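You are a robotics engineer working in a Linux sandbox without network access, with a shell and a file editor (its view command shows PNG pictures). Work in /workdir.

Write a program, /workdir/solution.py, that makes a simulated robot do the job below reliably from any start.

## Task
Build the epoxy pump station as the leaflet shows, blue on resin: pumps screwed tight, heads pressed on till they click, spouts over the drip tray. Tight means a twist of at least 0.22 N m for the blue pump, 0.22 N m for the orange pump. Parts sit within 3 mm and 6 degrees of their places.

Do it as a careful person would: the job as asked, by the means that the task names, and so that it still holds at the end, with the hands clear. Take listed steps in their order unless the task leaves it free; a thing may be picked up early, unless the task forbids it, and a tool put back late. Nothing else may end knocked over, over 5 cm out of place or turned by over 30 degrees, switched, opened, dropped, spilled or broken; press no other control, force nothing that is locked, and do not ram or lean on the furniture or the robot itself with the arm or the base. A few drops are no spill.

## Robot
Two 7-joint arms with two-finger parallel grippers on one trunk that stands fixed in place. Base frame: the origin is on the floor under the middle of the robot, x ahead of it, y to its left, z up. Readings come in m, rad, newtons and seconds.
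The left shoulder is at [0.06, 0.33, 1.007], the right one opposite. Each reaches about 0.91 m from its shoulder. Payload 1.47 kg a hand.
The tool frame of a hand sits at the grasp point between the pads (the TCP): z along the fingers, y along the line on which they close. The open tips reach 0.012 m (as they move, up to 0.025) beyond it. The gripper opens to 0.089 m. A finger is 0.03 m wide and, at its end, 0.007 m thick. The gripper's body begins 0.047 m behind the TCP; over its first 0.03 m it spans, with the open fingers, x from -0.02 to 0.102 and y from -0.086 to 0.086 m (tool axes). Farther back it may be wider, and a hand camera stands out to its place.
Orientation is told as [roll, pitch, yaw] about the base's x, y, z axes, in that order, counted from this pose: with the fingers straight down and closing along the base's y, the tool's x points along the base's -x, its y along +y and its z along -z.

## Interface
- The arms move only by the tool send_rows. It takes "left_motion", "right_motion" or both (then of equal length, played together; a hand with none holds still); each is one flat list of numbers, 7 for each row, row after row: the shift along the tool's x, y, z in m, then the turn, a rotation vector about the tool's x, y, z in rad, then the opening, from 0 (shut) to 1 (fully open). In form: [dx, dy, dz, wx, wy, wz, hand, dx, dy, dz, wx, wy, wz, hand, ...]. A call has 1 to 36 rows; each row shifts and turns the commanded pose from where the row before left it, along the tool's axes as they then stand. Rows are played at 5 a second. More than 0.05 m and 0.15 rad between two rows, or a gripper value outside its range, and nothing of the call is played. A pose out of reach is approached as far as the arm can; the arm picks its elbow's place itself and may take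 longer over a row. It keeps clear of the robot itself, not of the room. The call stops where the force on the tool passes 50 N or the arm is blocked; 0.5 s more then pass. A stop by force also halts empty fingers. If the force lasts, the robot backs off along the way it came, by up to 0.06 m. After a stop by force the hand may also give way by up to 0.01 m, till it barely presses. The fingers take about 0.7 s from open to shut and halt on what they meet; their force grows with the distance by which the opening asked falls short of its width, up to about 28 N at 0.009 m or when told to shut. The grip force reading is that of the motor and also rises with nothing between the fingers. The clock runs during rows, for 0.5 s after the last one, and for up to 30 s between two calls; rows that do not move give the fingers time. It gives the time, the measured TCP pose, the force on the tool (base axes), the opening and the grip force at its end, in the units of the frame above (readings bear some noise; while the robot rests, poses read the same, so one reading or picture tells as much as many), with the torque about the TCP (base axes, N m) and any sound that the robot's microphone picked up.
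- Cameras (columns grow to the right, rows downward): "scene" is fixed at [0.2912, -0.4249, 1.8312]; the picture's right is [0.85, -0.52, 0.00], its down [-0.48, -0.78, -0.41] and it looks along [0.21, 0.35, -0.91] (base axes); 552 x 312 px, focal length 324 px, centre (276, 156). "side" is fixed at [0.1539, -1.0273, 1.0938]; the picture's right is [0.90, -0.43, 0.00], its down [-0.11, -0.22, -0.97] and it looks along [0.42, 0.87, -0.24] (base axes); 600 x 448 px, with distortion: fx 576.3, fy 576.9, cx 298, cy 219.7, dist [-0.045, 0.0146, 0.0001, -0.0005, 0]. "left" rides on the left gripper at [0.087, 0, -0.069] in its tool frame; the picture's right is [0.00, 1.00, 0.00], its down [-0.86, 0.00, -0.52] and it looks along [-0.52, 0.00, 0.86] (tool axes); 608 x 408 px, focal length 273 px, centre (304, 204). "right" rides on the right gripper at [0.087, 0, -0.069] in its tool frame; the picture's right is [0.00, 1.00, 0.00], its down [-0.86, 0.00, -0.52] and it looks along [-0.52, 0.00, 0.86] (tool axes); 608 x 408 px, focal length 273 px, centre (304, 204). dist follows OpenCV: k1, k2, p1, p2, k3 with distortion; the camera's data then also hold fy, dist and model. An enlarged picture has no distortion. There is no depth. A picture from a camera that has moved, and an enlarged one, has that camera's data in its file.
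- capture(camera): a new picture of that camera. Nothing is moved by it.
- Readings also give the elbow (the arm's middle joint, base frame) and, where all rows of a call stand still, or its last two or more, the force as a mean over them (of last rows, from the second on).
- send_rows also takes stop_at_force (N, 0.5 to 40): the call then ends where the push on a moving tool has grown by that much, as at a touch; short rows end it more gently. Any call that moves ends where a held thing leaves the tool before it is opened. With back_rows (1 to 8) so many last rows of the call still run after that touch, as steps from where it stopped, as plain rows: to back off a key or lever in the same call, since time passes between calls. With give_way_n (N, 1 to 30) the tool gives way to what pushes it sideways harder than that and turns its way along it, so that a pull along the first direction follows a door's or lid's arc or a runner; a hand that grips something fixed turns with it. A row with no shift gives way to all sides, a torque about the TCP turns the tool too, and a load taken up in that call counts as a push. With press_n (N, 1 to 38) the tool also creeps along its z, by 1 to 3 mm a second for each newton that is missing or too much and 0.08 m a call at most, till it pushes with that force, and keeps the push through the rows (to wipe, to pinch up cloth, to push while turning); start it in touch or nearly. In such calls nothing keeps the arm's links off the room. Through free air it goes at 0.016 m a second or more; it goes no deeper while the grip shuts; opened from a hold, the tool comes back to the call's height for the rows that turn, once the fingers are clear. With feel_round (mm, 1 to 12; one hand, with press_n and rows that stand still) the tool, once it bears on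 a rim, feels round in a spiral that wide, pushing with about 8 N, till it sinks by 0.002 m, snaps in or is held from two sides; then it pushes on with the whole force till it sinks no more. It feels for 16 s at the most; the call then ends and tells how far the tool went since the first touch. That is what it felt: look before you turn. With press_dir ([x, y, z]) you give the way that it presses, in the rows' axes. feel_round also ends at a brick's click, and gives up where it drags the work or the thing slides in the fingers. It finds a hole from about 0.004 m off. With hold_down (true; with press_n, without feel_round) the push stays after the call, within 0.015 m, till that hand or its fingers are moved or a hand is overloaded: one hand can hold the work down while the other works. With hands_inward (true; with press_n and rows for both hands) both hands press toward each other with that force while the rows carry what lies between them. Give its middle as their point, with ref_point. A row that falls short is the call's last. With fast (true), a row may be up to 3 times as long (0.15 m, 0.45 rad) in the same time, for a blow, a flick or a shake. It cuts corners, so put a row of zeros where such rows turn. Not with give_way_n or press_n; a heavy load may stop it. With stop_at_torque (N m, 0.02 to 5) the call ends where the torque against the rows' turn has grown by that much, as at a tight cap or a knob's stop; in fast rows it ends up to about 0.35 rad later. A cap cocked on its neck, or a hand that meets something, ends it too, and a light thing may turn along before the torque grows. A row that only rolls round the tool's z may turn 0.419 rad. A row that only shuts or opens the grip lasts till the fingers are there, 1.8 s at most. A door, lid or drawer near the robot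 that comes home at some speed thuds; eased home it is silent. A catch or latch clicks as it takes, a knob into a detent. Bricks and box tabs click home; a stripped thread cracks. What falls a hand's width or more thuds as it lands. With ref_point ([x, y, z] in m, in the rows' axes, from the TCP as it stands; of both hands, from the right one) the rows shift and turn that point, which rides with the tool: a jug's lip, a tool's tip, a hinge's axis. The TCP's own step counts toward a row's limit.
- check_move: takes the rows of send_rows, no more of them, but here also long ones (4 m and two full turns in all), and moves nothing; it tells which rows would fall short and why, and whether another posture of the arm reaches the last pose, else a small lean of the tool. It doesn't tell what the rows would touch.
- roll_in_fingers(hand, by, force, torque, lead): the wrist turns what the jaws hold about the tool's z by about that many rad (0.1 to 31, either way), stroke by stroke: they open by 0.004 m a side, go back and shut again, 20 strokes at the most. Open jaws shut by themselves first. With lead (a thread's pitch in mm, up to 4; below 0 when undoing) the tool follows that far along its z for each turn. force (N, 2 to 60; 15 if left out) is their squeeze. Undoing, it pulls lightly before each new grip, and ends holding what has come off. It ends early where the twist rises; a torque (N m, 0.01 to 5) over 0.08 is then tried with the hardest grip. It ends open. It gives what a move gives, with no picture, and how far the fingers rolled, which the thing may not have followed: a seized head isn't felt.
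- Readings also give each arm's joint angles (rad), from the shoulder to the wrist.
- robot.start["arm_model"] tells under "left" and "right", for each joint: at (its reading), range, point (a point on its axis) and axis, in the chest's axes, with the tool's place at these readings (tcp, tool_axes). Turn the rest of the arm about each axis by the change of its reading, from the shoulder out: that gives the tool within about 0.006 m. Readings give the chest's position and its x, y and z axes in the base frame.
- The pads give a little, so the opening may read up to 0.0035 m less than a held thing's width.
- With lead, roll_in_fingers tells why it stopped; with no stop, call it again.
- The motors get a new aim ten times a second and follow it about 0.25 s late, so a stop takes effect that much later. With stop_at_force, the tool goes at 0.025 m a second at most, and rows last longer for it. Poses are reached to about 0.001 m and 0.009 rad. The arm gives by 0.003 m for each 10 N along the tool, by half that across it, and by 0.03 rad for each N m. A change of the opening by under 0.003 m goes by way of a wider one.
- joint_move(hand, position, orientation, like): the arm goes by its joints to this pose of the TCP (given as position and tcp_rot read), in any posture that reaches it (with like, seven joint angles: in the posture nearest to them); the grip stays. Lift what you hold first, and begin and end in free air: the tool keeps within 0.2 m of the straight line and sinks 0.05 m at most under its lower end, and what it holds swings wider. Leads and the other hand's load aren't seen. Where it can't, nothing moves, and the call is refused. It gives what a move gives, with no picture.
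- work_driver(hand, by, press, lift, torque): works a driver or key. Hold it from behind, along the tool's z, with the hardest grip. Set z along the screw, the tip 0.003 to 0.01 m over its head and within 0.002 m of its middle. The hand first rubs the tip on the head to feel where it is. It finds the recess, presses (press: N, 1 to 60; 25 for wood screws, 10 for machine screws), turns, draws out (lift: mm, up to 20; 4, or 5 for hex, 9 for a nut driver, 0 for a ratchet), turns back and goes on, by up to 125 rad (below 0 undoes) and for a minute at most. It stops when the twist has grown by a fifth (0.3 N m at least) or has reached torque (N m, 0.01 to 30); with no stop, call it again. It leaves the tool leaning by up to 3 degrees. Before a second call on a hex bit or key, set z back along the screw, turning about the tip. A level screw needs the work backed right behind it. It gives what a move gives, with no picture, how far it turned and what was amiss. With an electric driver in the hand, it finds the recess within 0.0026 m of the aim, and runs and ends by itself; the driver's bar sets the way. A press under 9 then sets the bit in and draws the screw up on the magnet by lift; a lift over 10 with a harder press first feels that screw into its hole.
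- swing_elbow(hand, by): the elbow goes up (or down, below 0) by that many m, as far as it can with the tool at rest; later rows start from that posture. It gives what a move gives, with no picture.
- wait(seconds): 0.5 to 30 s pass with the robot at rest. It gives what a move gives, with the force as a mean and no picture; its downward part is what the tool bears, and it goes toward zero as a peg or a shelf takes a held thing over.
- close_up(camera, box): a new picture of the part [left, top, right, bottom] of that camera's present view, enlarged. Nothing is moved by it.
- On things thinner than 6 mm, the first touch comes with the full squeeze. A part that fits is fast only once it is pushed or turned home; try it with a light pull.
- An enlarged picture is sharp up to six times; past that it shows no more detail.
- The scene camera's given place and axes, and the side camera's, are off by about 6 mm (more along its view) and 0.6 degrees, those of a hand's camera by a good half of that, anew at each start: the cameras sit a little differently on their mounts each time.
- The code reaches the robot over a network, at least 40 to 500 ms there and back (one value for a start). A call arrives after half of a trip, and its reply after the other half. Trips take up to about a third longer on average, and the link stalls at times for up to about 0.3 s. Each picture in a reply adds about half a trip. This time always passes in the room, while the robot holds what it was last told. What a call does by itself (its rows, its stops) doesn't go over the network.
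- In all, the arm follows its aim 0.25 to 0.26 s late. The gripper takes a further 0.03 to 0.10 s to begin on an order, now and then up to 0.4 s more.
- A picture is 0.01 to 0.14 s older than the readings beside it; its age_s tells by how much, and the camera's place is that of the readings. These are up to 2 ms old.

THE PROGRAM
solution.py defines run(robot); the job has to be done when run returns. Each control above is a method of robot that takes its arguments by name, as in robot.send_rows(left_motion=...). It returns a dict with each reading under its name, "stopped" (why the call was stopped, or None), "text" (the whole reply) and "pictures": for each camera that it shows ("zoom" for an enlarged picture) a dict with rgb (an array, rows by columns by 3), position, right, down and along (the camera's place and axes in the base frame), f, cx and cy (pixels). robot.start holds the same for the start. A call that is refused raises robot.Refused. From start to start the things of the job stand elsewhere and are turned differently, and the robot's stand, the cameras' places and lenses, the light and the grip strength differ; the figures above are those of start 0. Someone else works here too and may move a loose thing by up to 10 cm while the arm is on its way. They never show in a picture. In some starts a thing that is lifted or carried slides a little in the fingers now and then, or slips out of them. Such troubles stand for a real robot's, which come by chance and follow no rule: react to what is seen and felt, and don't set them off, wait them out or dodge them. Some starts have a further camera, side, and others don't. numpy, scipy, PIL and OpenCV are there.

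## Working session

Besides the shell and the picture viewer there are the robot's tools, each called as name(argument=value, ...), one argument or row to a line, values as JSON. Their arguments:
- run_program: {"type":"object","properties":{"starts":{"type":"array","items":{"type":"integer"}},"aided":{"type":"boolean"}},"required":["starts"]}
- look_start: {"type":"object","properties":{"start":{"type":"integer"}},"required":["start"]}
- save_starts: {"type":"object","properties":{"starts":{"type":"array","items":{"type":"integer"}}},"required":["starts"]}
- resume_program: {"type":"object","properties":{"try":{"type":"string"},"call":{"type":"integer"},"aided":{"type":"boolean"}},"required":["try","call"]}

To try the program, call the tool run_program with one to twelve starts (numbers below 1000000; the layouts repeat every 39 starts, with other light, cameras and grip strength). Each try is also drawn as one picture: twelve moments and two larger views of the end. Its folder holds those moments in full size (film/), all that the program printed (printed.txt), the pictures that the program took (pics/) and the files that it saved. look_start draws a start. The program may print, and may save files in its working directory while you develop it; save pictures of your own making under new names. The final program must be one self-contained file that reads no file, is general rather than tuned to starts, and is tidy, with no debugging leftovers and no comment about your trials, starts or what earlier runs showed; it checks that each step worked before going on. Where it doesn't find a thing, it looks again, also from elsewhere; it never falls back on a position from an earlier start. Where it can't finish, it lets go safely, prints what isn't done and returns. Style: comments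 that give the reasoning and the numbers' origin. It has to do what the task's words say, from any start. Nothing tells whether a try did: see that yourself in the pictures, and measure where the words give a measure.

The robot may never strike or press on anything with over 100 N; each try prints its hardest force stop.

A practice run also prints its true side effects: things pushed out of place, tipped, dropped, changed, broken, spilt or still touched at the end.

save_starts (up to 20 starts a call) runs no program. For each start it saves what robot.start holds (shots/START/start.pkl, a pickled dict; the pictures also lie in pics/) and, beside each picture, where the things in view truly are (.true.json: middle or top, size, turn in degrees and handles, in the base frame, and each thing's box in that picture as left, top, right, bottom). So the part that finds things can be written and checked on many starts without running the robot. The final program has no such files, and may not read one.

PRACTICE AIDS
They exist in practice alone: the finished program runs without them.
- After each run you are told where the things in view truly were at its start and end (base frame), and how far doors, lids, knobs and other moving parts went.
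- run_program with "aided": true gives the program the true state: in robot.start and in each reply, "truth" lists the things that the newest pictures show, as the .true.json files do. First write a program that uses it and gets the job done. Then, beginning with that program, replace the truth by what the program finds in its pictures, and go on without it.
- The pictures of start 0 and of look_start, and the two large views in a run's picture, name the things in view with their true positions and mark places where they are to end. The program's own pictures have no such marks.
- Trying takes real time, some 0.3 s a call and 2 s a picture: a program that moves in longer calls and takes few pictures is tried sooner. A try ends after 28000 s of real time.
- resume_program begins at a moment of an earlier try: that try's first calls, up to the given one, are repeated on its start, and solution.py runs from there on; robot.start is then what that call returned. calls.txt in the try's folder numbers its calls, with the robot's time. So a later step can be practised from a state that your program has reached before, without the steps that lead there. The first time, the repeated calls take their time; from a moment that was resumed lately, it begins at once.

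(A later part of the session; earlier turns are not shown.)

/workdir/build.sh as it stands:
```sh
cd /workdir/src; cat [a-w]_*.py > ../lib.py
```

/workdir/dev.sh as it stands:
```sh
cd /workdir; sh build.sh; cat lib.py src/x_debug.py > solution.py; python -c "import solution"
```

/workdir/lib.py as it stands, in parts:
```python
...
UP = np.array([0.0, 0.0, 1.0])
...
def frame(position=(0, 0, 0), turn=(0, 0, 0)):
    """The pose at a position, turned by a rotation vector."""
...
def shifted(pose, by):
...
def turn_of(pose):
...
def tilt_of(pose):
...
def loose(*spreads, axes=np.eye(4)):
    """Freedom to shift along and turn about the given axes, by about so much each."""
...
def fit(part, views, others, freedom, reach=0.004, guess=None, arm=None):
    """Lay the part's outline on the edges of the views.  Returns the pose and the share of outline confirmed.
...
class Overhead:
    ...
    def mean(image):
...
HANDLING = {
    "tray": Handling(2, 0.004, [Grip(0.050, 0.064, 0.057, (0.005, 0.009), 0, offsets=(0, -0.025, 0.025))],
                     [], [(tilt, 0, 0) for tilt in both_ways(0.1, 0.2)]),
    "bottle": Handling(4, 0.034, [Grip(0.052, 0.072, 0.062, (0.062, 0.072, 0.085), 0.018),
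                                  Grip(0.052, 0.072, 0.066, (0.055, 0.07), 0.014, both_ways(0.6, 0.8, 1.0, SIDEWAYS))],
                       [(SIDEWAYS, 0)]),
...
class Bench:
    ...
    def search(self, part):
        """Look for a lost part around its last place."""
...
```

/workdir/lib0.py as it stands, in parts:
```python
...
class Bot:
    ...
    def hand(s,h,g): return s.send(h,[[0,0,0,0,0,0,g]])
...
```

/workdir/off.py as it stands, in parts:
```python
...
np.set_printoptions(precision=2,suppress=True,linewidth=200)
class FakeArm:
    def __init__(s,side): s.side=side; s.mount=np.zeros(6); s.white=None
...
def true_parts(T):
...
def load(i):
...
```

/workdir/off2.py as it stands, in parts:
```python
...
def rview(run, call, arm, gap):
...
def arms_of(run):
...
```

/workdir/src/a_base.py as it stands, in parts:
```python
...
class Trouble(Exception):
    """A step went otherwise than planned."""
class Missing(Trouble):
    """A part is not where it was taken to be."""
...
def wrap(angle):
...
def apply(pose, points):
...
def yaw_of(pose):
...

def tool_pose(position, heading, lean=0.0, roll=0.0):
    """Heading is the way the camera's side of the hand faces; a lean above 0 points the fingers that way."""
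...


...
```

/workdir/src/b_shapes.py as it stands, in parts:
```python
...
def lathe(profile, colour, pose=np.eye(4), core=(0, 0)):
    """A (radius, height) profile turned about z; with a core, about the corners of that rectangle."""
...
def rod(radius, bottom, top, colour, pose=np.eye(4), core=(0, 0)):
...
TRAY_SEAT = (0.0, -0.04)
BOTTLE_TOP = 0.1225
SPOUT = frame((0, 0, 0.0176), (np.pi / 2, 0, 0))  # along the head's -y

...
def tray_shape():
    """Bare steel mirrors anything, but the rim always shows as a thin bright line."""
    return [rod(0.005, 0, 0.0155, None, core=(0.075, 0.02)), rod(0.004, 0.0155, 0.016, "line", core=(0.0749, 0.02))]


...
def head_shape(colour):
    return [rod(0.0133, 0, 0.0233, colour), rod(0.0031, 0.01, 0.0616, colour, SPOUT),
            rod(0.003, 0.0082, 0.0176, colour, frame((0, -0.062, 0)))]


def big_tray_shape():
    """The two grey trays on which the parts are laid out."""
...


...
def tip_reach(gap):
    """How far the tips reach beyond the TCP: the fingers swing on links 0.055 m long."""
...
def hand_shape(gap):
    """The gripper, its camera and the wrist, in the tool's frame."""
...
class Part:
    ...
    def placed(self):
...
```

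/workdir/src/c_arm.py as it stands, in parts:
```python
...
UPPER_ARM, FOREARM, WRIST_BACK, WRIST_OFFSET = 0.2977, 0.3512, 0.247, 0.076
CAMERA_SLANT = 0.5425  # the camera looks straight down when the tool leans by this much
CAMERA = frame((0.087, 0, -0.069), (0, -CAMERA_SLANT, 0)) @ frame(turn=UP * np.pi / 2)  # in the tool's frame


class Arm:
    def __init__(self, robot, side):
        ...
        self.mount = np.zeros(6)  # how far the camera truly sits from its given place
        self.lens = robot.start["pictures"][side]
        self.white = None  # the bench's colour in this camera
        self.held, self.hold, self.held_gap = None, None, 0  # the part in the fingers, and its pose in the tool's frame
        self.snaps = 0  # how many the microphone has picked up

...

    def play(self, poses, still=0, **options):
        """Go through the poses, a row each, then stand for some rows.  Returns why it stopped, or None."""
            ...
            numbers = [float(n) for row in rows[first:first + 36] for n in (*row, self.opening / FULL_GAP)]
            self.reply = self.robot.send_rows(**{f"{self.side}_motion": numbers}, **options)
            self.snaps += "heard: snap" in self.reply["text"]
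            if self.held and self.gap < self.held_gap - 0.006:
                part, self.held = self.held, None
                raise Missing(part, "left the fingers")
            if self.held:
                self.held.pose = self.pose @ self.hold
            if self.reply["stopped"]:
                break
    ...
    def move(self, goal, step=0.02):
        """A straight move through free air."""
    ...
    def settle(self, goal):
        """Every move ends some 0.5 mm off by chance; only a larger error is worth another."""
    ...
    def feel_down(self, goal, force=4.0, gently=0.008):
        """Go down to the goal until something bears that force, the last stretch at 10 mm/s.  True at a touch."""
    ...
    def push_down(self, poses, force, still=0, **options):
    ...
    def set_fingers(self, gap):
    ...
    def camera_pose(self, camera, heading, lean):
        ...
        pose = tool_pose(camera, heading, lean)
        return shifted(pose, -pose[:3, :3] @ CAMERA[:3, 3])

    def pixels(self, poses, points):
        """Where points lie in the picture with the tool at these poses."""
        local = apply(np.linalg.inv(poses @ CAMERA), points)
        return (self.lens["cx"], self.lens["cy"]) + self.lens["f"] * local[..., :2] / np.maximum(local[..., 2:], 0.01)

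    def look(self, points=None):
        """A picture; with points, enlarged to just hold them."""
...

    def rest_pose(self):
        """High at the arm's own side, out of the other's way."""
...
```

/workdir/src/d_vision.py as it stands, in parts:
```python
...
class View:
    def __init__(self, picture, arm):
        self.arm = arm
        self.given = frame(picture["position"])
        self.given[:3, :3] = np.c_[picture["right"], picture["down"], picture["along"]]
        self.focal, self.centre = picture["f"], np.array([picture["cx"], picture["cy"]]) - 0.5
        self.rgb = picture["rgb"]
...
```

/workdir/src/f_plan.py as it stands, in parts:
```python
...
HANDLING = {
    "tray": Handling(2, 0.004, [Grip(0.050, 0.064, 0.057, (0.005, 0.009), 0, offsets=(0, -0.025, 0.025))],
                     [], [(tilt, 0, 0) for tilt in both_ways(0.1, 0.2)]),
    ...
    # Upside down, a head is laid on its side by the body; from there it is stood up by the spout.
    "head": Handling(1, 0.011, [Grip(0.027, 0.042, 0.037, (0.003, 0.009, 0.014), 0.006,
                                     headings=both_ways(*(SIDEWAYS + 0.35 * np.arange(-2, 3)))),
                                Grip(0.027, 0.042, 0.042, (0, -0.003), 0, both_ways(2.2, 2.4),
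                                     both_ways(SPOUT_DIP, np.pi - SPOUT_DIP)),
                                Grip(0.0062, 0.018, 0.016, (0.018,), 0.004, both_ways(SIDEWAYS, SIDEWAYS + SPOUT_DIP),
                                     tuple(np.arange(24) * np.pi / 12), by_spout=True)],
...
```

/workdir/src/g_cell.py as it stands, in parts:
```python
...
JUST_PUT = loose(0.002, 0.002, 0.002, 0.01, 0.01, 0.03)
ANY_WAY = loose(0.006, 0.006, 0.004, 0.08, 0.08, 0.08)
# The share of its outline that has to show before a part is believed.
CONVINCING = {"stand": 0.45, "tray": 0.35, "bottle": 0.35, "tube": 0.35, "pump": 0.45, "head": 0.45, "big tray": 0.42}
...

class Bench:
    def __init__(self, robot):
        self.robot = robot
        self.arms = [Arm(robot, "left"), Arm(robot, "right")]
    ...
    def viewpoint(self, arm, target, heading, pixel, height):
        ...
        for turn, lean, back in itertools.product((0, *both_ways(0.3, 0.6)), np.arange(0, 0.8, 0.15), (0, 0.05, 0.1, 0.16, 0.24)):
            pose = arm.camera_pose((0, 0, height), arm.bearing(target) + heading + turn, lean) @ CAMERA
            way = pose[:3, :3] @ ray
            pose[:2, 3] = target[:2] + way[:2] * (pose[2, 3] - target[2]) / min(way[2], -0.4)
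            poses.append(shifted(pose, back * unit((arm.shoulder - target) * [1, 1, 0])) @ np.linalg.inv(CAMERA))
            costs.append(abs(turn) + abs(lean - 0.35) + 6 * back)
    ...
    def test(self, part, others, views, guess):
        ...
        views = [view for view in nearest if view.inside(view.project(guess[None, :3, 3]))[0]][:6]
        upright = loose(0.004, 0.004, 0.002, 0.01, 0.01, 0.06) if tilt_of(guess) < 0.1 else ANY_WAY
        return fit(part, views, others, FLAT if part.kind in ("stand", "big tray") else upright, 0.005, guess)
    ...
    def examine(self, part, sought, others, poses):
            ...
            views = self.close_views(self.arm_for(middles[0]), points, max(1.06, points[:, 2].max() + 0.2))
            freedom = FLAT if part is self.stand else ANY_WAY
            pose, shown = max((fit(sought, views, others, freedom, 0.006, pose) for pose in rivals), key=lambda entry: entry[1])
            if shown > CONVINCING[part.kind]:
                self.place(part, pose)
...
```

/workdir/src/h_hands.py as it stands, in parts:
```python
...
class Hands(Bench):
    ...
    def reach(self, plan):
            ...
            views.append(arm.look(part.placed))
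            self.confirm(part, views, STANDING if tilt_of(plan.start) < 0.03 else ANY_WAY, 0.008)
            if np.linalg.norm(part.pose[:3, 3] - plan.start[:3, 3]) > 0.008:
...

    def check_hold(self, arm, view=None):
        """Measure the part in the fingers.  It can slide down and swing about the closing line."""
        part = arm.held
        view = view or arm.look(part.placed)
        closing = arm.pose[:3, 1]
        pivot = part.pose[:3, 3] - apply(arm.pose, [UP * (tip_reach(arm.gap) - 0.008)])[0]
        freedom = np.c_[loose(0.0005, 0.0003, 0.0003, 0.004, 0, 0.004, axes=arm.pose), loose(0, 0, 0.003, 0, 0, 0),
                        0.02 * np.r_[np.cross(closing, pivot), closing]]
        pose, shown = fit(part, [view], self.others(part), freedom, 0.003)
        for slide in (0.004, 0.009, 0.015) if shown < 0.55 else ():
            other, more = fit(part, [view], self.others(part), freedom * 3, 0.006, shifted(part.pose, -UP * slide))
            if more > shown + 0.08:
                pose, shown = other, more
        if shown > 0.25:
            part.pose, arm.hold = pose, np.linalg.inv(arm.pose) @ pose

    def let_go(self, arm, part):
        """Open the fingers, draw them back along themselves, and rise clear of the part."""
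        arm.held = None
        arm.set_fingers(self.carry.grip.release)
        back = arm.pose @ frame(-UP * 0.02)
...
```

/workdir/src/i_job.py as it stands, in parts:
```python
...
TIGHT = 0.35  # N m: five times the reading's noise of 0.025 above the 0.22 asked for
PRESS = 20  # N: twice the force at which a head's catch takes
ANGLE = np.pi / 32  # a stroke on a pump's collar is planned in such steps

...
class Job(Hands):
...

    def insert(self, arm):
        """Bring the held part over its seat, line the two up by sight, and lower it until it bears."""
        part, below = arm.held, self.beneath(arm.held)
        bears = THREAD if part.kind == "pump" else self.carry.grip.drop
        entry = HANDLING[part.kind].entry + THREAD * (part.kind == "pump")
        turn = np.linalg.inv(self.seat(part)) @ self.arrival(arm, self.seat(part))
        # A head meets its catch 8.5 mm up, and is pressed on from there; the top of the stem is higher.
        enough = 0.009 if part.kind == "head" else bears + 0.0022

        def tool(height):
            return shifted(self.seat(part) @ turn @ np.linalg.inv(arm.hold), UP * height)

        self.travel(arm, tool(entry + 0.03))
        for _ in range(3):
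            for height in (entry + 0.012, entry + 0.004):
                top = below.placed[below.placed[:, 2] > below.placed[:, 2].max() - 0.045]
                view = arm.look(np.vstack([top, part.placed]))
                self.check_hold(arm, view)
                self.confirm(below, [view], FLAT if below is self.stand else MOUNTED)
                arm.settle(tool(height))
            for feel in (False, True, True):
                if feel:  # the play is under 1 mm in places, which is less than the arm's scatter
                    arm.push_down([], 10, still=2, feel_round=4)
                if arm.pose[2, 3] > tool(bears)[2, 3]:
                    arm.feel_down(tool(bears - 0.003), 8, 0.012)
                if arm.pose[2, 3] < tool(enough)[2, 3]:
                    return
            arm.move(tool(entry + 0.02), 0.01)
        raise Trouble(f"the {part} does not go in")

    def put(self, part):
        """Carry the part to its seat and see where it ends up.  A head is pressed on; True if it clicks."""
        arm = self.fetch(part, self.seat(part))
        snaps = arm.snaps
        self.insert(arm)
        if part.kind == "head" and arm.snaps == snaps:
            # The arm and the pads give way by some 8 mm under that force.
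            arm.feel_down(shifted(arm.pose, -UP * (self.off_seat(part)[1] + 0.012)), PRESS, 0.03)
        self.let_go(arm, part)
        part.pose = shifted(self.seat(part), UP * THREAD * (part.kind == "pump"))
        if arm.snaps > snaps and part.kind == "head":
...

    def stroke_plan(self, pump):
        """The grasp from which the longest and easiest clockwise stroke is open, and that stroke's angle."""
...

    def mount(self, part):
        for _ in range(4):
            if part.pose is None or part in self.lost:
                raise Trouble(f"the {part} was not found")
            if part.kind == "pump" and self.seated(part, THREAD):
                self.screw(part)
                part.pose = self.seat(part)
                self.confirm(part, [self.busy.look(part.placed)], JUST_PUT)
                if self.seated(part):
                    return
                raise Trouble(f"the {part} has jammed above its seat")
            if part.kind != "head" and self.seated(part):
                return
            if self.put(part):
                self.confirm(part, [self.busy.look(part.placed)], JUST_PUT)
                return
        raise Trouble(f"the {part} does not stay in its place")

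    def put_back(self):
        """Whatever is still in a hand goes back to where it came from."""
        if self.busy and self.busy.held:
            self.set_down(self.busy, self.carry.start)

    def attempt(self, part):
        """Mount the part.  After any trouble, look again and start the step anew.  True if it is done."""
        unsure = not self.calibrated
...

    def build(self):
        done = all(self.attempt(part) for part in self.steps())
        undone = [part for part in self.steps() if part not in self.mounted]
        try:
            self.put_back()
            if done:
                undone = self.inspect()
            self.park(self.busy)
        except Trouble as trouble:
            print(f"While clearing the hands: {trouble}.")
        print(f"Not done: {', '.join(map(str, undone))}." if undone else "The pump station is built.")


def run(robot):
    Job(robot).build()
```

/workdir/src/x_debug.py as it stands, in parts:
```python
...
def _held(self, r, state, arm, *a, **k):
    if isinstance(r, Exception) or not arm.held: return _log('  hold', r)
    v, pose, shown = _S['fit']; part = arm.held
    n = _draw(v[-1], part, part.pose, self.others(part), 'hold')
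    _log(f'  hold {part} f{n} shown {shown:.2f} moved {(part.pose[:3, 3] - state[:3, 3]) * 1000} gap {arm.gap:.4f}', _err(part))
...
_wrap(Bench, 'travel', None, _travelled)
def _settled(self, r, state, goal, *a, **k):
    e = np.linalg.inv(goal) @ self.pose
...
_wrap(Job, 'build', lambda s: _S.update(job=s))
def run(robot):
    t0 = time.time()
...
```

View /workdir/tmp/m.png

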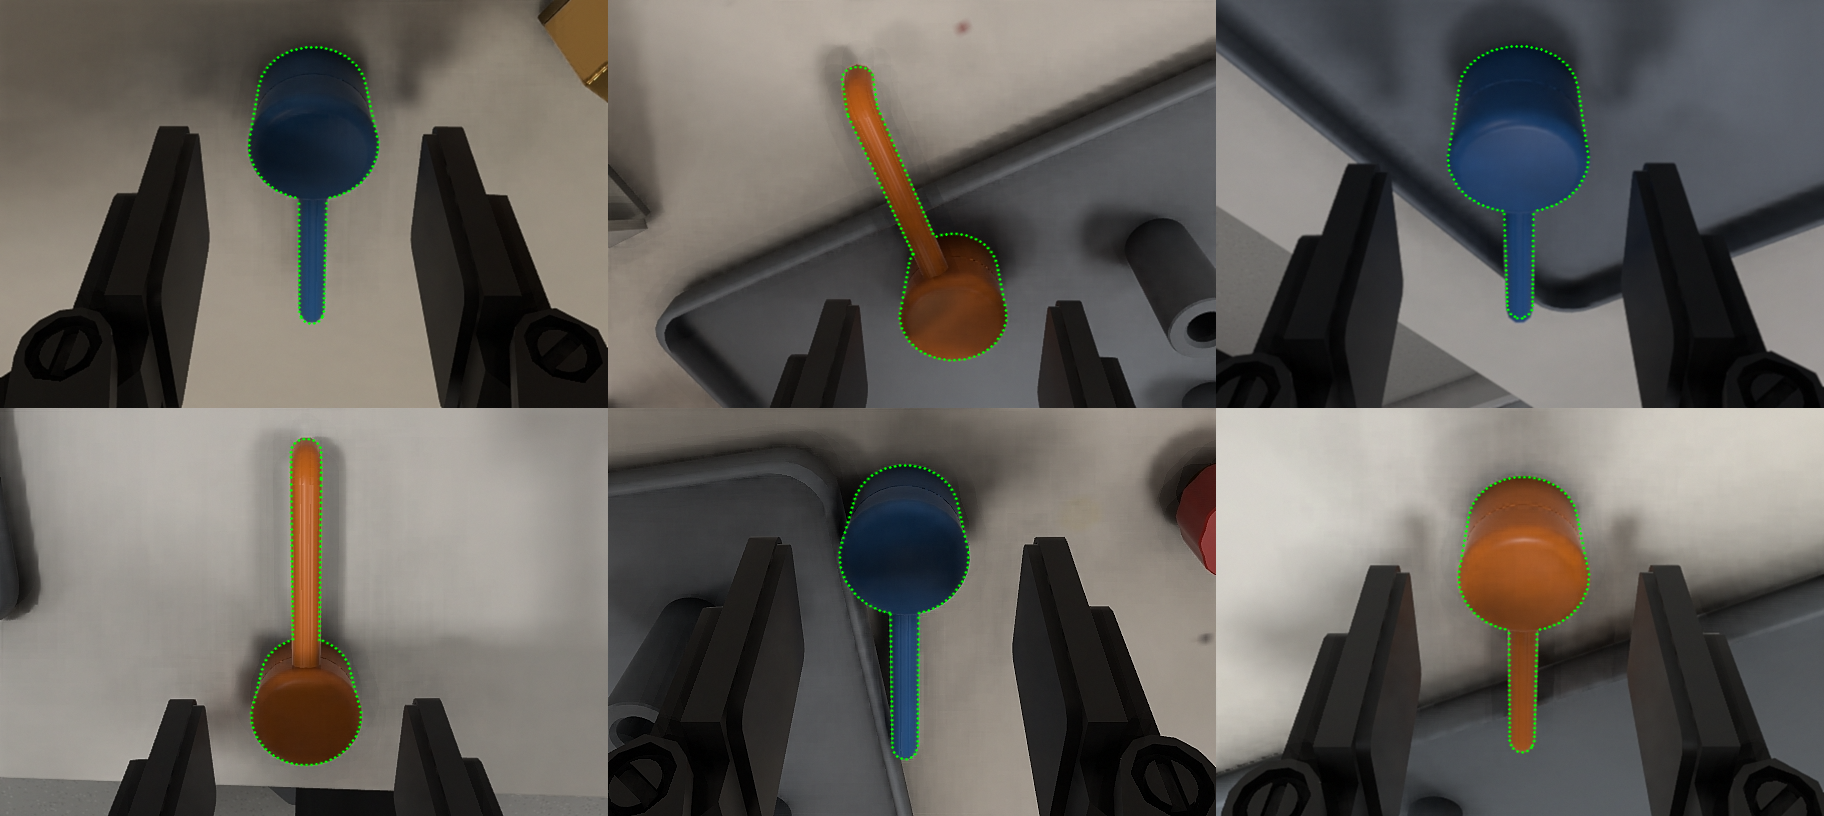

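```bash
cd /workdir && python - <<'E'
s=open('src/b_shapes.py').read()
s=s.replace("""rod(0.005, 0, 0.0155, None, core=(0.075, 0.02)), rod(0.004, 0.0155, 0.016, "line", core=(0.0749, 0.02))""","""rod(0.005, 0, 0.0149, None, core=(0.075, 0.02)), rod(0.004, 0.0149, 0.0154, "line", core=(0.0748, 0.0196))""")
s=s.replace("SPOUT = frame((0, 0, 0.0176)","SPOUT = frame((0, 0, 0.0173)")
a=s.index("    return [rod(0.0133, 0, 0.0233"); b=s.index("def big_tray_shape")
s=s[:a]+"""    body = lathe([(0.0131, 0), (0.0139, 0.0211), (0.0132, 0.0226), (0.0117, 0.0233)], colour)
    nozzle = lathe([(0.0023, -0.0023), (0.0033, 0), (0.0033, 0.0096), (0.0017, 0.011)], colour,
                   SPOUT @ frame(UP * 0.058, (1.0, 0, 0)))
    return [body, rod(0.0033, 0.01, 0.058, colour, SPOUT), nozzle]


"""+s[b:]
open('src/b_shapes.py','w').write(s)
E
sh build.sh; cat >> off2.py <<'E'
def holds(run):
    "chains of in-hand views: (part at its first guess, [(view, log text)])"
    lay=int(run.split('start')[1])%39
    T=true_parts(pickle.load(open(f'data/{lay}.pkl','rb'))['truth']); arms=arms_of(run); out=[]; seen=set(); cur=None
    for l in open(run+'/printed.txt'):
        m=re.search(r'PLAN (.*?) fallen 0 cost \S+ (left|right) w \S+ tool \[(.*?)\]',l)
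        if m:
            name,side,tool=m[1],m[2],np.array(m[3].split(),float)/1000; kind=name.split()[-1]; cur=None
            p=min((p for p in T if p.kind==kind),key=lambda p:np.linalg.norm(p.pose[:2,3]-tool[:2]))
            if name not in seen: cur=(replace(p,pose=shifted(p.pose,UP*HANDLING[kind].lift)),[]); out.append(cur)
            seen.add(name)
        m=re.search(r' c(\d+)\]\s+hold (.*?) f(\d+) shown ([\d.]+) moved \[(.*?)\] gap (\S+) .*tilt (\S+)',l)
        if m and cur: cur[1].append((rview(run,int(m[1]),arms[side],float(m[6])),f'f{m[3]} old {m[4]} tilt {m[7]}'))
    return [c for c in out if c[1]]
E
cat > tmp/t3.py <<'E'
from off2 import *
np.set_printoptions(precision=1)
import collections
def measure(part,view,tool,gap):
    pads=tool@frame(UP*(tip_reach(gap)-0.008)); closing=tool[:3,1]
    swing=np.r_[np.cross(closing,part.pose[:3,3]-pads[:3,3]),closing]
    freedom=np.c_[loose(0.003,0.0003,0.003,0.004,0,0.004,axes=tool),0.06*swing,loose(0,0,0,0,0,0.05*(part.kind=='head'),axes=part.pose)]
    best=fit(part,[view],[],freedom,0.004)
    n=0
    for x,z in ((0.004,0.004),(-0.004,-0.004),(0,0.009),(0,0.015)):
        if best[1]>0.6: break
        n+=1
        best=max(best,fit(part,[view],[],freedom*1.5,0.006,shifted(part.pose,tool[:3,:3]@(x,0,z))),key=lambda e:e[1])
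    return *best,n
noise=collections.defaultdict(list)
for run in sorted(glob.glob('runs/022_*')):
    if '48' in run: continue
    for part,chain in holds(run):
        hold=np.linalg.inv(chain[0][0].hand[0])@part.pose
        for k,(v,txt) in enumerate(chain[:3]):
            tool=v.hand[0]; part.pose=tool@hold
            pose,sh,n=measure(part,v,tool,v.arm.gap if 0 else 0.027 if part.kind=='head' else HANDLING[part.kind].grips[0].width)
            new=np.linalg.inv(tool)@pose; at=np.linalg.inv(hold)@np.r_[0,0,0.01,1]
            d=((new-hold)@at)[:3]*1000; r=np.degrees(turn_of(new@np.linalg.inv(hold))); hold=new
            if k: noise[part.kind].append([*d,*r,sh])
            if np.linalg.norm(d)>(2 if k else 3) or np.linalg.norm(r)>2.5 or sh<0.5: print(run[-2:],part,k,txt,'| %.2f'%sh,n,d,r,'tilt %.1f'%np.degrees(tilt_of(pose)))
for k,r in noise.items(): print(k,'median abs',np.round(np.median(np.abs(r),0),2).tolist())
E
time OMP_NUM_THREADS=1 python - < tmp/t3.py
```

```text
39 tray 0 f3 old 0.74 tilt 0.7/0 | 0.44 4 [ 0.6 -0.1  5.8] [ 0.  -4.5 -0.1] tilt 4.5
39 tray 1 f4 old 0.55 tilt 1.0/1 | 0.53 4 [ 0.1 -0.5 -3.7] [-0.   0.  -0.1] tilt 3.2
39 tray 2 f6 old 0.57 tilt 0.5/2 | 0.62 2 [-0.1 -1.2 -3.7] [-0.1  1.7 -0.1] tilt 0.2
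39 blue pump 0 f43 old 0.80 tilt 0.3/0 | 0.44 4 [ 0.9  1.2 -3.1] [ 0.4  1.5 -0. ] tilt 1.6
39 orange head 1 f74 old 0.77 tilt 0.3/1 | 0.68 2 [-0.9 -0.8  1.4] [-0.  -4.1  1. ] tilt 3.7
40 orange bottle 1 f23 old 0.94 tilt 1.9/2 | 0.93 0 [-2.6  0.   2.6] [-0.   2.1  0. ] tilt 2.1
41 tray 0 f3 old 0.68 tilt 1.6/0 | 0.71 0 [ 1.3 -0.3 -3.3] [-0.   0.5 -0.2] tilt 0.5
41 orange pump 0 f54 old 0.93 tilt 1.0/0 | 0.34 4 [ 0.1 -0.3  0.2] [-0.1 -3.7  0. ] tilt 3.7
41 orange pump 1 f55 old 0.91 tilt 0.4/1 | 0.32 4 [-5.1  0.3 11. ] [ 0.1 -6.6 -0. ] tilt 9.5
41 orange pump 2 f57 old 0.90 tilt 0.2/1 | 0.35 4 [2.1 0.  1.8] [ 0.  -5.3  0. ] tilt 14.2
42 tray 0 f3 old 0.39 tilt 1.5/0 | 0.44 4 [ 0.6 -0.7  3.3] [-0.1 -2.9  0.1] tilt 2.9
42 tray 1 f4 old 0.61 tilt 1.2/1 | 0.52 4 [-0.5  0.3  6.7] [-0.   6.1  0.1] tilt 4.4
42 tube 0 f27 old 0.87 tilt 0.2/0 | 0.86 0 [-3.1 -0.3  0.6] [-0.1  0.1 -0. ] tilt 0.1
42 blue pump 0 f43 old 0.62 tilt 0.3/0 | 0.61 2 [-1.7 -1.3 -0.6] [-0.4  5.   0. ] tilt 5.0
42 blue pump 1 f44 old 0.75 tilt 0.5/0 | 0.75 0 [-0.5 -0.2  1.2] [ 0.  -4.7  0. ] tilt 0.0
42 orange pump 0 f54 old 0.90 tilt 0.2/0 | 0.60 0 [-4.5  1.   2.8] [0.4 3.4 0. ] tilt 3.4
42 blue head 0 f65 old 0.76 tilt 0.1/2 | 0.45 4 [-1.7 -0.1 -2. ] [0.4 0.  1.8] tilt 0.0
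42 blue head 1 f66 old 0.71 tilt 0.3/2 | 0.48 4 [-1.3  0.1  0.4] [0.  0.6 0.2] tilt 0.4
42 blue head 2 f68 old 0.73 tilt 0.3/2 | 0.45 4 [0.5 0.  0.3] [-0.  -0.6 -0.1] tilt 0.0
43 tray 0 f3 old 0.57 tilt 1.3/0 | 0.64 3 [-1.5 -0.  19.1] [ 0.1  0.4 -0.1] tilt 0.4
43 tray 1 f4 old 0.88 tilt 11.2/11 | 0.51 4 [-6.9 -0.2 -3.2] [-0.  -0.9  0. ] tilt 11.4
43 blue head 0 f65 old 0.77 tilt 0.4/0 | 0.35 4 [-1.2 -0.3 -1.8] [-0.1 -0.1 -2.6] tilt 0.1
43 blue head 1 f66 old 0.21 tilt 1.2/0 | 0.53 4 [-2.7 -0.5  0.7] [-0.1  2.3  0.5] tilt 1.8
43 blue head 2 f68 old 0.78 tilt 0.1/2 | 0.47 4 [ 0.  -0.   0.1] [-0.  -0.1  0.1] tilt 0.9
44 tray 1 f4 old 0.73 tilt 0.7/0 | 0.78 0 [ 1.9 -0.2 -2.6] [-0.1 -2.9  0.1] tilt 1.8
44 blue bottle 0 f11 old 0.89 tilt 0.4/0 | 0.45 4 [-4.7 -0.6  0.5] [-0.1  4.8 -0. ] tilt 4.8
44 blue bottle 1 f12 old 0.83 tilt 0.3/0 | 0.78 1 [ 5.2 -1.5 -0.2] [-0.4 -4.8 -0.2] tilt 0.2
44 tube 1 f28 old 0.79 tilt 0.3/0 | 0.82 0 [-1.1 -1.4  1.5] [-0.4  0.1 -0.1] tilt 0.3
44 tube 0 f35 old 0.88 tilt 0.6/1 | 0.36 4 [-3.1 -1.8 -6.8] [-0.3  2.6 -0.1] tilt 2.6
44 tube 1 f36 old 0.79 tilt 0.1/0 | 0.79 1 [ 2.3 -1.7  7. ] [-0.4 -2.6 -0.1] tilt 0.2
44 blue pump 0 f43 old 0.88 tilt 0.8/0 | 0.17 4 [ 1.1 -0.1 -3.9] [-0.  -0.8  0. ] tilt 0.8
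44 blue pump 1 f44 old 0.16 tilt 1.1/1 | 0.26 4 [ 1.6 -0.6  7.5] [-0.1 -0.9  0. ] tilt 0.9
44 blue pump 2 f46 old 0.86 tilt 0.4/0 | 0.23 4 [-0.3 -0.3 -4.1] [-0.1  0.3  0. ] tilt 1.4
44 orange head 1 f74 old 0.70 tilt 0.2/6 | 0.85 0 [-2.   0.2  1.3] [ 0.1 -2.2 -0.3] tilt 1.2
44 orange head 2 f76 old 0.25 tilt 2.7/7 | 0.85 0 [-0.1  0.2 -1.2] [ 1.6 -1.3 -4.6] tilt 2.7
45 tray 0 f3 old 0.84 tilt 0.5/0 | 0.64 1 [-0.1  0.8  3.2] [ 0.1 -1.9 -0.3] tilt 1.9
45 orange head 0 f73 old 0.49 tilt 6.6/0 | 0.87 0 [ 0.2 -1.  -0.9] [-0.8  0.8  4.9] tilt 0.8
46 tray 1 f4 old 0.41 tilt 0.0/1 | 0.50 4 [1.1 0.1 4. ] [0.  5.9 0.2] tilt 6.4
46 tube 1 f52 old 0.84 tilt 0.4/0 | 0.83 0 [-0.5 -0.3  2.8] [-0.1  0.1 -0. ] tilt 0.4
46 blue pump 0 f59 old 0.60 tilt 0.5/0 | 0.59 4 [-1.1 -1.2 -1.1] [-0.3  3.2  0. ] tilt 3.2
46 blue pump 1 f60 old 0.75 tilt 1.2/1 | 0.74 0 [-0.1 -0.2  0.5] [ 0.  -4.8  0. ] tilt 2.3
46 orange pump 0 f70 old 0.81 tilt 1.1/0 | 0.63 2 [ 0.6 -1.3 -2.6] [-0.3  5.2  0. ] tilt 5.2
46 orange pump 1 f71 old 0.76 tilt 0.2/1 | 0.77 1 [-1.  -0.3  1.8] [-0.  -6.5 -0. ] tilt 0.7
47 tray 0 f3 old 0.77 tilt 1.6/0 | 0.71 3 [-0.4  0.2 15.3] [ 0.1 -1.8 -0.3] tilt 1.8
47 tray 1 f4 old 0.73 tilt 6.1/6 | 0.50 4 [-0.1 -0.3  5.3] [-0. -1. -0.] tilt 6.0
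47 tray 2 f6 old 0.78 tilt 5.7/6 | 0.50 4 [ 0. -0.  0.] [0. 0. 0.] tilt 5.5
47 blue bottle 1 f12 old 0.56 tilt 0.6/0 | 0.74 0 [ 1.1 -0.6  3.4] [-0.2 -0.4 -0. ] tilt 0.5
47 orange pump 0 f54 old 0.83 tilt 1.4/0 | 0.64 2 [-2.6  1.4  0.2] [ 0.7  6.3 -0. ] tilt 6.3
47 orange pump 2 f57 old 0.78 tilt 0.2/2 | 0.77 0 [ 1.8  0.5 -1. ] [ 0.1 -7.6  0. ] tilt 1.4
47 orange head 0 f73 old 0.76 tilt 0.8/0 | 0.65 2 [-1.2 -1.2 -0.5] [-0.2  2.4 -0.8] tilt 2.4
47 orange head 2 f76 old 0.65 tilt 0.3/1 | 0.85 0 [ 2.1 -0.6 -1.1] [-0.1 -2.2  0.7] tilt 2.4
49 blue bottle 0 f11 old 0.66 tilt 0.3/0 | 0.40 4 [-1.6 -0.1  3.1] [-0.   0.5  0.1] tilt 0.5
49 blue pump 0 f43 old 0.62 tilt 0.2/0 | 0.35 4 [-1.2 -0.4  2. ] [-0.  -5.9 -0. ] tilt 5.9
49 blue pump 1 f44 old 0.82 tilt 0.3/0 | 0.35 4 [-0.7 -0.   0.8] [ 0.  -0.4  0. ] tilt 6.6
49 blue pump 2 f46 old 0.83 tilt 0.2/0 | 0.40 4 [-5.2 -0.4 -3.3] [-0.2  3.6 -0. ] tilt 3.0
50 tray 0 f3 old 0.70 tilt 0.6/0 | 0.41 4 [ 5.  -0.7  3.3] [-0.1 -2.2  0.2] tilt 2.3
50 tray 1 f4 old 0.70 tilt 5.6/5 | 0.72 2 [-6.1 -1.3 -2.7] [-0.1  2.3 -0.1] tilt 5.2
50 blue bottle 2 f14 old 0.82 tilt 0.1/0 | 0.70 0 [ 1.5 -0.4 -2.1] [-0.1 -0.3 -0.1] tilt 0.5
50 blue pump 0 f43 old 0.82 tilt 0.3/0 | 0.40 4 [-1.8 -1.   2.8] [-0.1 -5.7 -0. ] tilt 5.7
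50 blue pump 1 f44 old 0.77 tilt 0.2/0 | 0.77 2 [ 0.8 -1.2 -3.5] [-0.3  5.8 -0.1] tilt 0.8
50 orange pump 0 f54 old 0.86 tilt 0.3/0 | 0.73 0 [-3.2 -1.3  1.5] [-0.4  1.8 -0.1] tilt 1.8
50 orange pump 1 f55 old 0.88 tilt 0.5/0 | 0.88 0 [ 1.6 -0.3 -1.3] [-0.1 -1.6 -0. ] tilt 0.0
50 orange head 1 f74 old 0.68 tilt 0.2/1 | 0.85 0 [ 0.8 -0.5 -1.1] [-0.1 -2.7  0.6] tilt 0.7
tray median abs [0.18, 0.23, 1.49, 0.03, 0.73, 0.08, 0.61]
bottle median abs [0.11, 0.04, 0.13, 0.03, 0.05, 0.03, 0.77]
tube median abs [0.22, 0.04, 0.18, 0.02, 0.07, 0.0, 0.82]
pump median abs [0.3, 0.08, 0.28, 0.04, 0.53, 0.0, 0.77]
head median abs [0.31, 0.16, 0.28, 0.02, 0.68, 0.2, 0.81]
real	0m52.279s
user	0m50.561s
sys	0m0.702s
```

```bash
cd /workdir && python - <<'E'
def sub(f,*pairs):
    s=open(f).read()
    for a,b in pairs:
        assert s.count(a)==1,(f,a,s.count(a))
        s=s.replace(a,b)
    open(f,'w').write(s)
open('ed.py','w').write('''def sub(f,*pairs):
    s=open(f).read()
    for a,b in pairs:
        assert s.count(a)==1,(f,a,s.count(a))
        s=s.replace(a,b)
    open(f,'w').write(s)
def between(f,a,b,new):
    s=open(f).read(); assert s.count(a)==1,(f,a); i=s.index(a); j=s.index(b,i) if b else len(s)
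    open(f,'w').write(s[:i]+new+s[j:])
''')
from ed import *
sub('src/a_base.py',('''def tool_pose(''','''def camera_frame(picture):
    pose = frame(picture["position"])
    pose[:3, :3] = np.c_[picture["right"], picture["down"], picture["along"]]
    return pose


def tool_pose('''))
sub('src/d_vision.py',('''        self.given = frame(picture["position"])
        self.given[:3, :3] = np.c_[picture["right"], picture["down"], picture["along"]]
''','''        self.given = camera_frame(picture)
'''))
sub('src/c_arm.py',('''        self.lens = robot.start["pictures"][side]
''','''        self.lens = robot.start["pictures"][side]
        self.camera = np.linalg.inv(self.pose) @ camera_frame(self.lens)  # its given place in the tool's frame
'''),
('''            self.reply = self.robot.send_rows(**{f"{self.side}_motion": numbers}, **options)
            self.snaps += "heard: snap" in self.reply["text"]
            if self.held and self.gap < self.held_gap - 0.006:
                part, self.held = self.held, None
                raise Missing(part, "left the fingers")
            if self.held:
                self.held.pose = self.pose @ self.hold
''','''            self.note(self.robot.send_rows(**{f"{self.side}_motion": numbers}, **options))
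'''),
('''    def play(self, poses''','''    def note(self, reply):
        self.reply = reply
        self.snaps += "heard: snap" in reply["text"]
        if self.held:
            self.held.pose = self.pose @ self.hold
            if self.gap < self.held_gap - 0.006:
                part, self.held = self.held, None
                raise Missing(part, "left the fingers")

    def play(self, poses'''),
("pose[:3, :3] @ CAMERA[:3, 3])","pose[:3, :3] @ self.camera[:3, 3])"),
("np.linalg.inv(poses @ CAMERA)","np.linalg.inv(poses @ self.camera)"),
('''CAMERA_SLANT = 0.5425  # the camera looks straight down when the tool leans by this much
CAMERA = frame((0.087, 0, -0.069), (0, -CAMERA_SLANT, 0)) @ frame(turn=UP * np.pi / 2)  # in the tool's frame
''',''))
between('src/c_arm.py','    def look(self','    def rest_pose','''    def picture(self, points):
        """With points, enlarged to just hold them."""
        if points is not None:
            size, pixels = np.array(self.lens["rgb"].shape[1::-1]), self.pixels(self.pose, points)
            half = size / 2 * np.clip(((np.ptp(pixels, axis=0) + 50) / size).max(), 1 / 4, 1)
            middle = np.clip((pixels.min(0) + pixels.max(0)) / 2, half, size - half)
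            if half[0] < 0.45 * size[0]:
                area = [int(n) for n in np.r_[middle - half, middle + half]]
                return self.robot.close_up(camera=self.side, box=area)["pictures"]["zoom"]
        return self.robot.capture(camera=self.side)["pictures"][self.side]

    def look(self, points=None):
        """A picture is older than the place given with it, so it counts only once the arm has come to rest."""
        for _ in range(3):
            picture = self.picture(points)
            if np.linalg.norm((self.pose @ self.camera)[:3, 3] - picture["position"]) < 0.0004:
                break
            self.note(self.robot.wait(seconds=0.5))
        return View(picture, self)

''')
sub('src/g_cell.py',("lean) @ CAMERA","lean) @ arm.camera"),("np.linalg.inv(CAMERA)","np.linalg.inv(arm.camera)"),
('ANY_WAY = loose(0.006, 0.006, 0.004, 0.08, 0.08, 0.08)\n',''),
("if tilt_of(guess) < 0.1 else ANY_WAY","if tilt_of(guess) < 0.1 else any_way(part, guess)"),
('''            freedom = FLAT if part is self.stand else ANY_WAY
            pose, shown = max((fit(sought, views, others, freedom, 0.006, pose) for pose in rivals), key=lambda entry: entry[1])
''','''            pose, shown = max((fit(sought, views, others, any_way(part, pose), 0.006, pose) for pose in rivals),
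                              key=lambda entry: entry[1])
'''),
('''

class Bench:''','''

def any_way(part, pose):
    """The freedom of a part that has moved.  The stand stays flat, and a tray's roll doesn't show in its rim."""
    if part.kind == "stand":
        return FLAT
    return loose(0.005, 0.005, 0.005, 0.004 if part.kind == "tray" else 0.08, 0.08, 0.08, axes=pose)


class Bench:'''))
sub('src/b_shapes.py',("BOTTLE_TOP = 0.1225\n","BOTTLE_TOP, HEAD_TOP = 0.1225, 0.0233\n"),("(0.0117, 0.0233)","(0.0117, HEAD_TOP)"))
sub('src/f_plan.py',("Grip(0.027, 0.042, 0.037,","Grip(0.0278, 0.042, 0.038,"),("Grip(0.027, 0.042, 0.042,","Grip(0.0278, 0.042, 0.042,"),("Grip(0.0062,","Grip(0.0066,"),
 ("(0.005, 0.009), 0, offsets","(0.005, 0.009, 0.011), 0, offsets"))
sub('src/h_hands.py',("< 0.03 else ANY_WAY,","< 0.03 else any_way(part, plan.start),"))
between('src/h_hands.py','    def check_hold','    def let_go','''    def check_hold(self, arm, view=None):
        """Measure the part in the fingers.  It can slide along the pads, swing between them and, if round, roll."""
        part, closing = arm.held, arm.pose[:3, 1]
        views, others = [view or arm.look(part.placed)], self.others(part)
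        lever = part.pose[:3, 3] - apply(arm.pose, [UP * (tip_reach(arm.gap) - 0.008)])[0]
        freedom = np.c_[loose(0.002, 0.0006, 0.002, 0.004, 0, 0.004, axes=arm.pose),
                        loose(0, 0, 0, 0, 0, 0.05 * (part.kind == "head"), axes=part.pose),
                        0.04 * np.r_[np.cross(closing, lever), closing]]
        pose, shown = fit(part, views, others, freedom, 0.004)
        for x, z in ((0.004, 0.004), (-0.004, -0.004), (0, 0.009), (0, 0.015)):
            # The tray mirrors its own rim, and is too shallow to slide far without dropping.
            if shown < 0.55 and (part.kind != "tray" or z < 0.005):
                guess = shifted(part.pose, arm.pose[:3, :3] @ (x, 0, z))
                other, more = fit(part, views, others, 2 * freedom, 0.006, guess)
                if more > shown + 0.15:
                    pose, shown = other, more
        if shown > 0.3:
            part.pose, arm.hold = pose, np.linalg.inv(arm.pose) @ pose

''')
between('src/i_job.py','    def insert','    def stroke_plan','''    def insert(self, arm):
        """Bring the held part over its seat, line the two up by sight, and lower it until it bears."""
        part, below, snaps = arm.held, self.beneath(arm.held), arm.snaps
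        bears = THREAD if part.kind == "pump" else self.carry.grip.drop
        entry = HANDLING[part.kind].entry + THREAD * (part.kind == "pump")
        turn = np.linalg.inv(self.seat(part)) @ self.arrival(arm, self.seat(part))

        def tool(height):
            return shifted(self.seat(part) @ turn @ np.linalg.inv(arm.hold), UP * height)

        def left():
            return arm.pose[2, 3] - tool(bears)[2, 3]

        self.travel(arm, tool(entry + 0.03))
        for _ in range(3):
            for height in (entry + 0.012, entry + 0.004):
                top = below.placed[below.placed[:, 2] > below.placed[:, 2].max() - 0.045]
                view = arm.look(np.vstack([top, part.placed]))
                self.check_hold(arm, view)
                self.confirm(below, [view], FLAT if below is self.stand else MOUNTED)
                arm.settle(tool(height))
            for feel in (False, True, True):
                if feel:  # the play is under 1 mm in places, which is less than the arm's scatter
                    arm.push_down([], 10, still=2, feel_round=4)
                if left() > 0:
                    arm.feel_down(tool(bears - 0.003), 8, 0.012)
                if part.kind == "head" and left() < CATCH + 0.004 and arm.snaps == snaps:
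                    arm.feel_down(tool(-GIVE), PRESS, 0.03)
                # The tray's seat is too shallow to be felt; where it lies is seen afterwards.
                if left() < 0.003 or arm.snaps > snaps or part.kind == "tray":
                    return
            arm.move(tool(entry + 0.02), 0.01)
        raise Trouble(f"the {part} does not go in")

    def put(self, part):
        """Carry the part to its seat and see where it ends up."""
        arm = self.fetch(part, self.seat(part))
        self.insert(arm)
        self.let_go(arm, part)
        part.pose = shifted(self.seat(part), UP * THREAD * (part.kind == "pump"))
        self.review(part)

    def review(self, part):
        self.confirm(part, [self.busy.look(part.placed)], JUST_PUT)

    def head_plan(self, head):
        plan, = self.plans(head, [self.seat(head)], self.terrain(head))
        if not np.isfinite(plan.cost):
            raise Trouble(f"no hand gets at the {head}")
        return plan

    def aim(self, head):
        """A head swivels freely on its stem, so the spout can be brought over the tray afterwards."""
        if abs(wrap(yaw_of(head.pose) - yaw_of(self.seat(head)))) > 0.04:
            plan = self.head_plan(head)
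            if not self.reach(plan):
                raise Missing(head, "has moved")
            arm, seat = plan.arm, self.seat(head)
            off = wrap(yaw_of(head.pose) - yaw_of(seat))
            arm.set_fingers(0)
            arm.play([about(arm.pose, seat[:3, 3], angle) for angle in np.linspace(0, off, int(abs(off) / 0.06) + 2)[1:]], still=1)
            self.let_go(arm, head)
            head.pose = about(head.pose, seat[:3, 3], off)

    def press(self, head):
        """Press on the middle of the head with the shut fingertips.  That takes it past its catch and sets it level."""
        plan = self.head_plan(head)
        arm, tool = plan.arm, plan.start @ plan.grasp
        tips = apply(tool, np.vstack([finger.corners for finger in hand_shape(0)[:2]]))
        lowest = tips[tips[:, 2] < tips[:, 2].min() + 0.001].mean(0)
        touch = shifted(tool, self.seat(head)[:3, 3] + UP * HEAD_TOP - lowest)
        self.use(arm)
        self.travel(arm, shifted(touch, UP * 0.02))
        arm.set_fingers(0)
        arm.feel_down(shifted(touch, -UP * GIVE), PRESS, 0.02)
        arm.move(shifted(touch, UP * 0.015), 0.01)
        arm.set_fingers(plan.grip.opening)
        head.pose = frame(self.seat(head)[:3, 3], UP * yaw_of(head.pose))

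''')
between('src/i_job.py','    def mount(','    def put_back','''    def mount(self, part):
        for _ in range(5):
            if part.pose is None or part in self.lost:
                raise Trouble(f"the {part} was not found")
            aside, up, _ = self.off_seat(part)
            if part.kind == "head" and aside < 0.004 and -0.005 < up < 2 * CATCH:
                self.aim(part)
                self.press(part)
                self.review(part)
                if self.seated(part):
                    return
            elif part.kind == "pump" and self.seated(part, THREAD):
                self.screw(part)
                part.pose = self.seat(part)
                self.review(part)
                if self.seated(part):
                    return
                raise Trouble(f"the {part} has jammed above its seat")
            elif self.seated(part):
                return
            else:
                self.put(part)
        raise Trouble(f"the {part} does not stay in its place")

''')
between('src/i_job.py','    def build(','def run(','''    def build(self):
        for _ in range(3):
            if not all(self.attempt(part) for part in self.steps() if part not in self.mounted):
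                break
            wrong = self.inspect()
            self.mounted = [part for part in self.mounted if part not in wrong]
            if not wrong or any(part.kind not in ("tray", "head") for part in wrong):  # the others are built in
                break
        try:
            self.put_back()
            self.park(self.busy)
        except Trouble as trouble:
            print(f"While clearing the hands: {trouble}.")
        undone = [str(part) for part in self.steps() if part not in self.mounted]
        print(f"Not done: {', '.join(undone)}." if undone else "The pump station is built.")


''')
sub('src/i_job.py',('''PRESS = 20  # N: twice the force at which a head's catch takes
''','''CATCH = 0.005  # a head slides down its stem to this far above its seat, where it takes 10 N to click it on
PRESS, GIVE = 20, 0.012  # twice that force, and more than the arm and the pads give way under it
'''))
sub('src/x_debug.py',("def _settled(","""_wrap(Arm, 'picture', None, lambda s, r, st, *a: (lambda d: np.linalg.norm(d) > 0.4 and _log('  creep', d))(((s.pose @ s.camera)[:3, 3] - r['position']) * 1000))
_wrap(Job, 'press', None, lambda s, r, st, part: _log('  pressed', part, r))
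_wrap(Job, 'aim', lambda s, part: _S['calls'], lambda s, r, st, part: _S['calls'] > st and _log('  aimed', part, r))
def _settled("""),
("    v, pose, shown = _S['fit']; part = arm.held\n","    part = arm.held; v = _S['fit'][0]; shown = _fit(part, v, self.others(part), loose(1e-5, 0, 0, 0, 0, 0), 0.001)[1]\n"))
E
grep -n CAMERA src/*.py; sed -i 's/^class FakeArm:/CAMERA = frame((0.087, 0, -0.069), (0, -0.5425, 0)) @ frame(turn=UP * np.pi \/ 2)\nclass FakeArm:/' off.py; sh dev.sh; python -c "import solution"; cat plan_test.py | head -40
```

```text
import sys
from off import *
class FakeRobot:
    class Refused(Exception): pass
    def __init__(s,start): s.start=start
def cached(i):
    c=pickle.load(open(f'data/c{i}.pkl','rb'))
    job=Job(FakeRobot(c['start']))
    for p,q in zip(job.parts,c['poses']): p.pose=q
    job.fixed.heights=c['fixed']; job.floor=np.zeros(MAP_SHAPE,np.uint8)
    m=Terrain(parts=job.parts).around(0.014)>BENCH; job.fixed.heights[m&(job.fixed.heights>BENCH+0.0135)&(np.abs(job.fixed.heights-BENCH-0.042)>1e-4)]=BENCH
    fp=np.vstack([np.c_[map_cells(apply(p.pose,p.corners))] for p in job.parts]+[np.argwhere(np.abs(job.fixed.heights-BENCH-0.004)<1e-4)])
    cv2.fillConvexPoly(job.floor,cv2.convexHull(fp[:,::-1].astype(np.int32)),1)
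    return job
def picture(job,extra=()):
    h=job.terrain().heights
    im=cv2.applyColorMap((np.clip((h-BENCH)/0.15,0,1)**0.5*255).astype(np.uint8),cv2.COLORMAP_VIRIDIS)[...,::-1].copy()
    im[(job.floor==0)&(h<BENCH+0.001)]=(0,0,0)
    for e in extra:
        r,c=map_cells(e); cv2.circle(im,(int(c),int(r)),4,(255,0,0),1)
    return im[100:480,100:800][::-1,::-1].copy()
if __name__=='__main__':
  for i in map(int,sys.argv[1:]):
    job=cached(i); t0=time.time(); out=[]
    for part in job.steps():
        goal=job.seat(part); s=''
        try:
            for _ in range(4):
                pl=job.plan(part,[goal])
                s+=('' if pl.part is part else f'[{pl.part}]')+f'{pl.arm.side[0].upper()}{tool_angles(pl.start@pl.grasp)[1]:.2f}({pl.cost:.0f})'
                if pl.goal is goal: break
                s+='>'; pl.part.pose=pl.goal
        except Trouble as e: s+='IMPOSSIBLE'
        part.pose=goal
        if part.kind=='pump':
            job.busy=pl.arm; q,st=job.stroke_plan(part); s+=f'/{q.arm.side[0]}{tool_angles(q.grasp)[1]:.2f},{st:.1f}'
        job.mounted.append(part); out.append(f'{part.kind[:2]}:{s}')
    print(i,'stand',job.stand.pose[:2,3],'%.0f'%np.degrees(yaw_of(job.stand.pose)),' '.join(out),'t %.0f'%(time.time()-t0),flush=True)
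```

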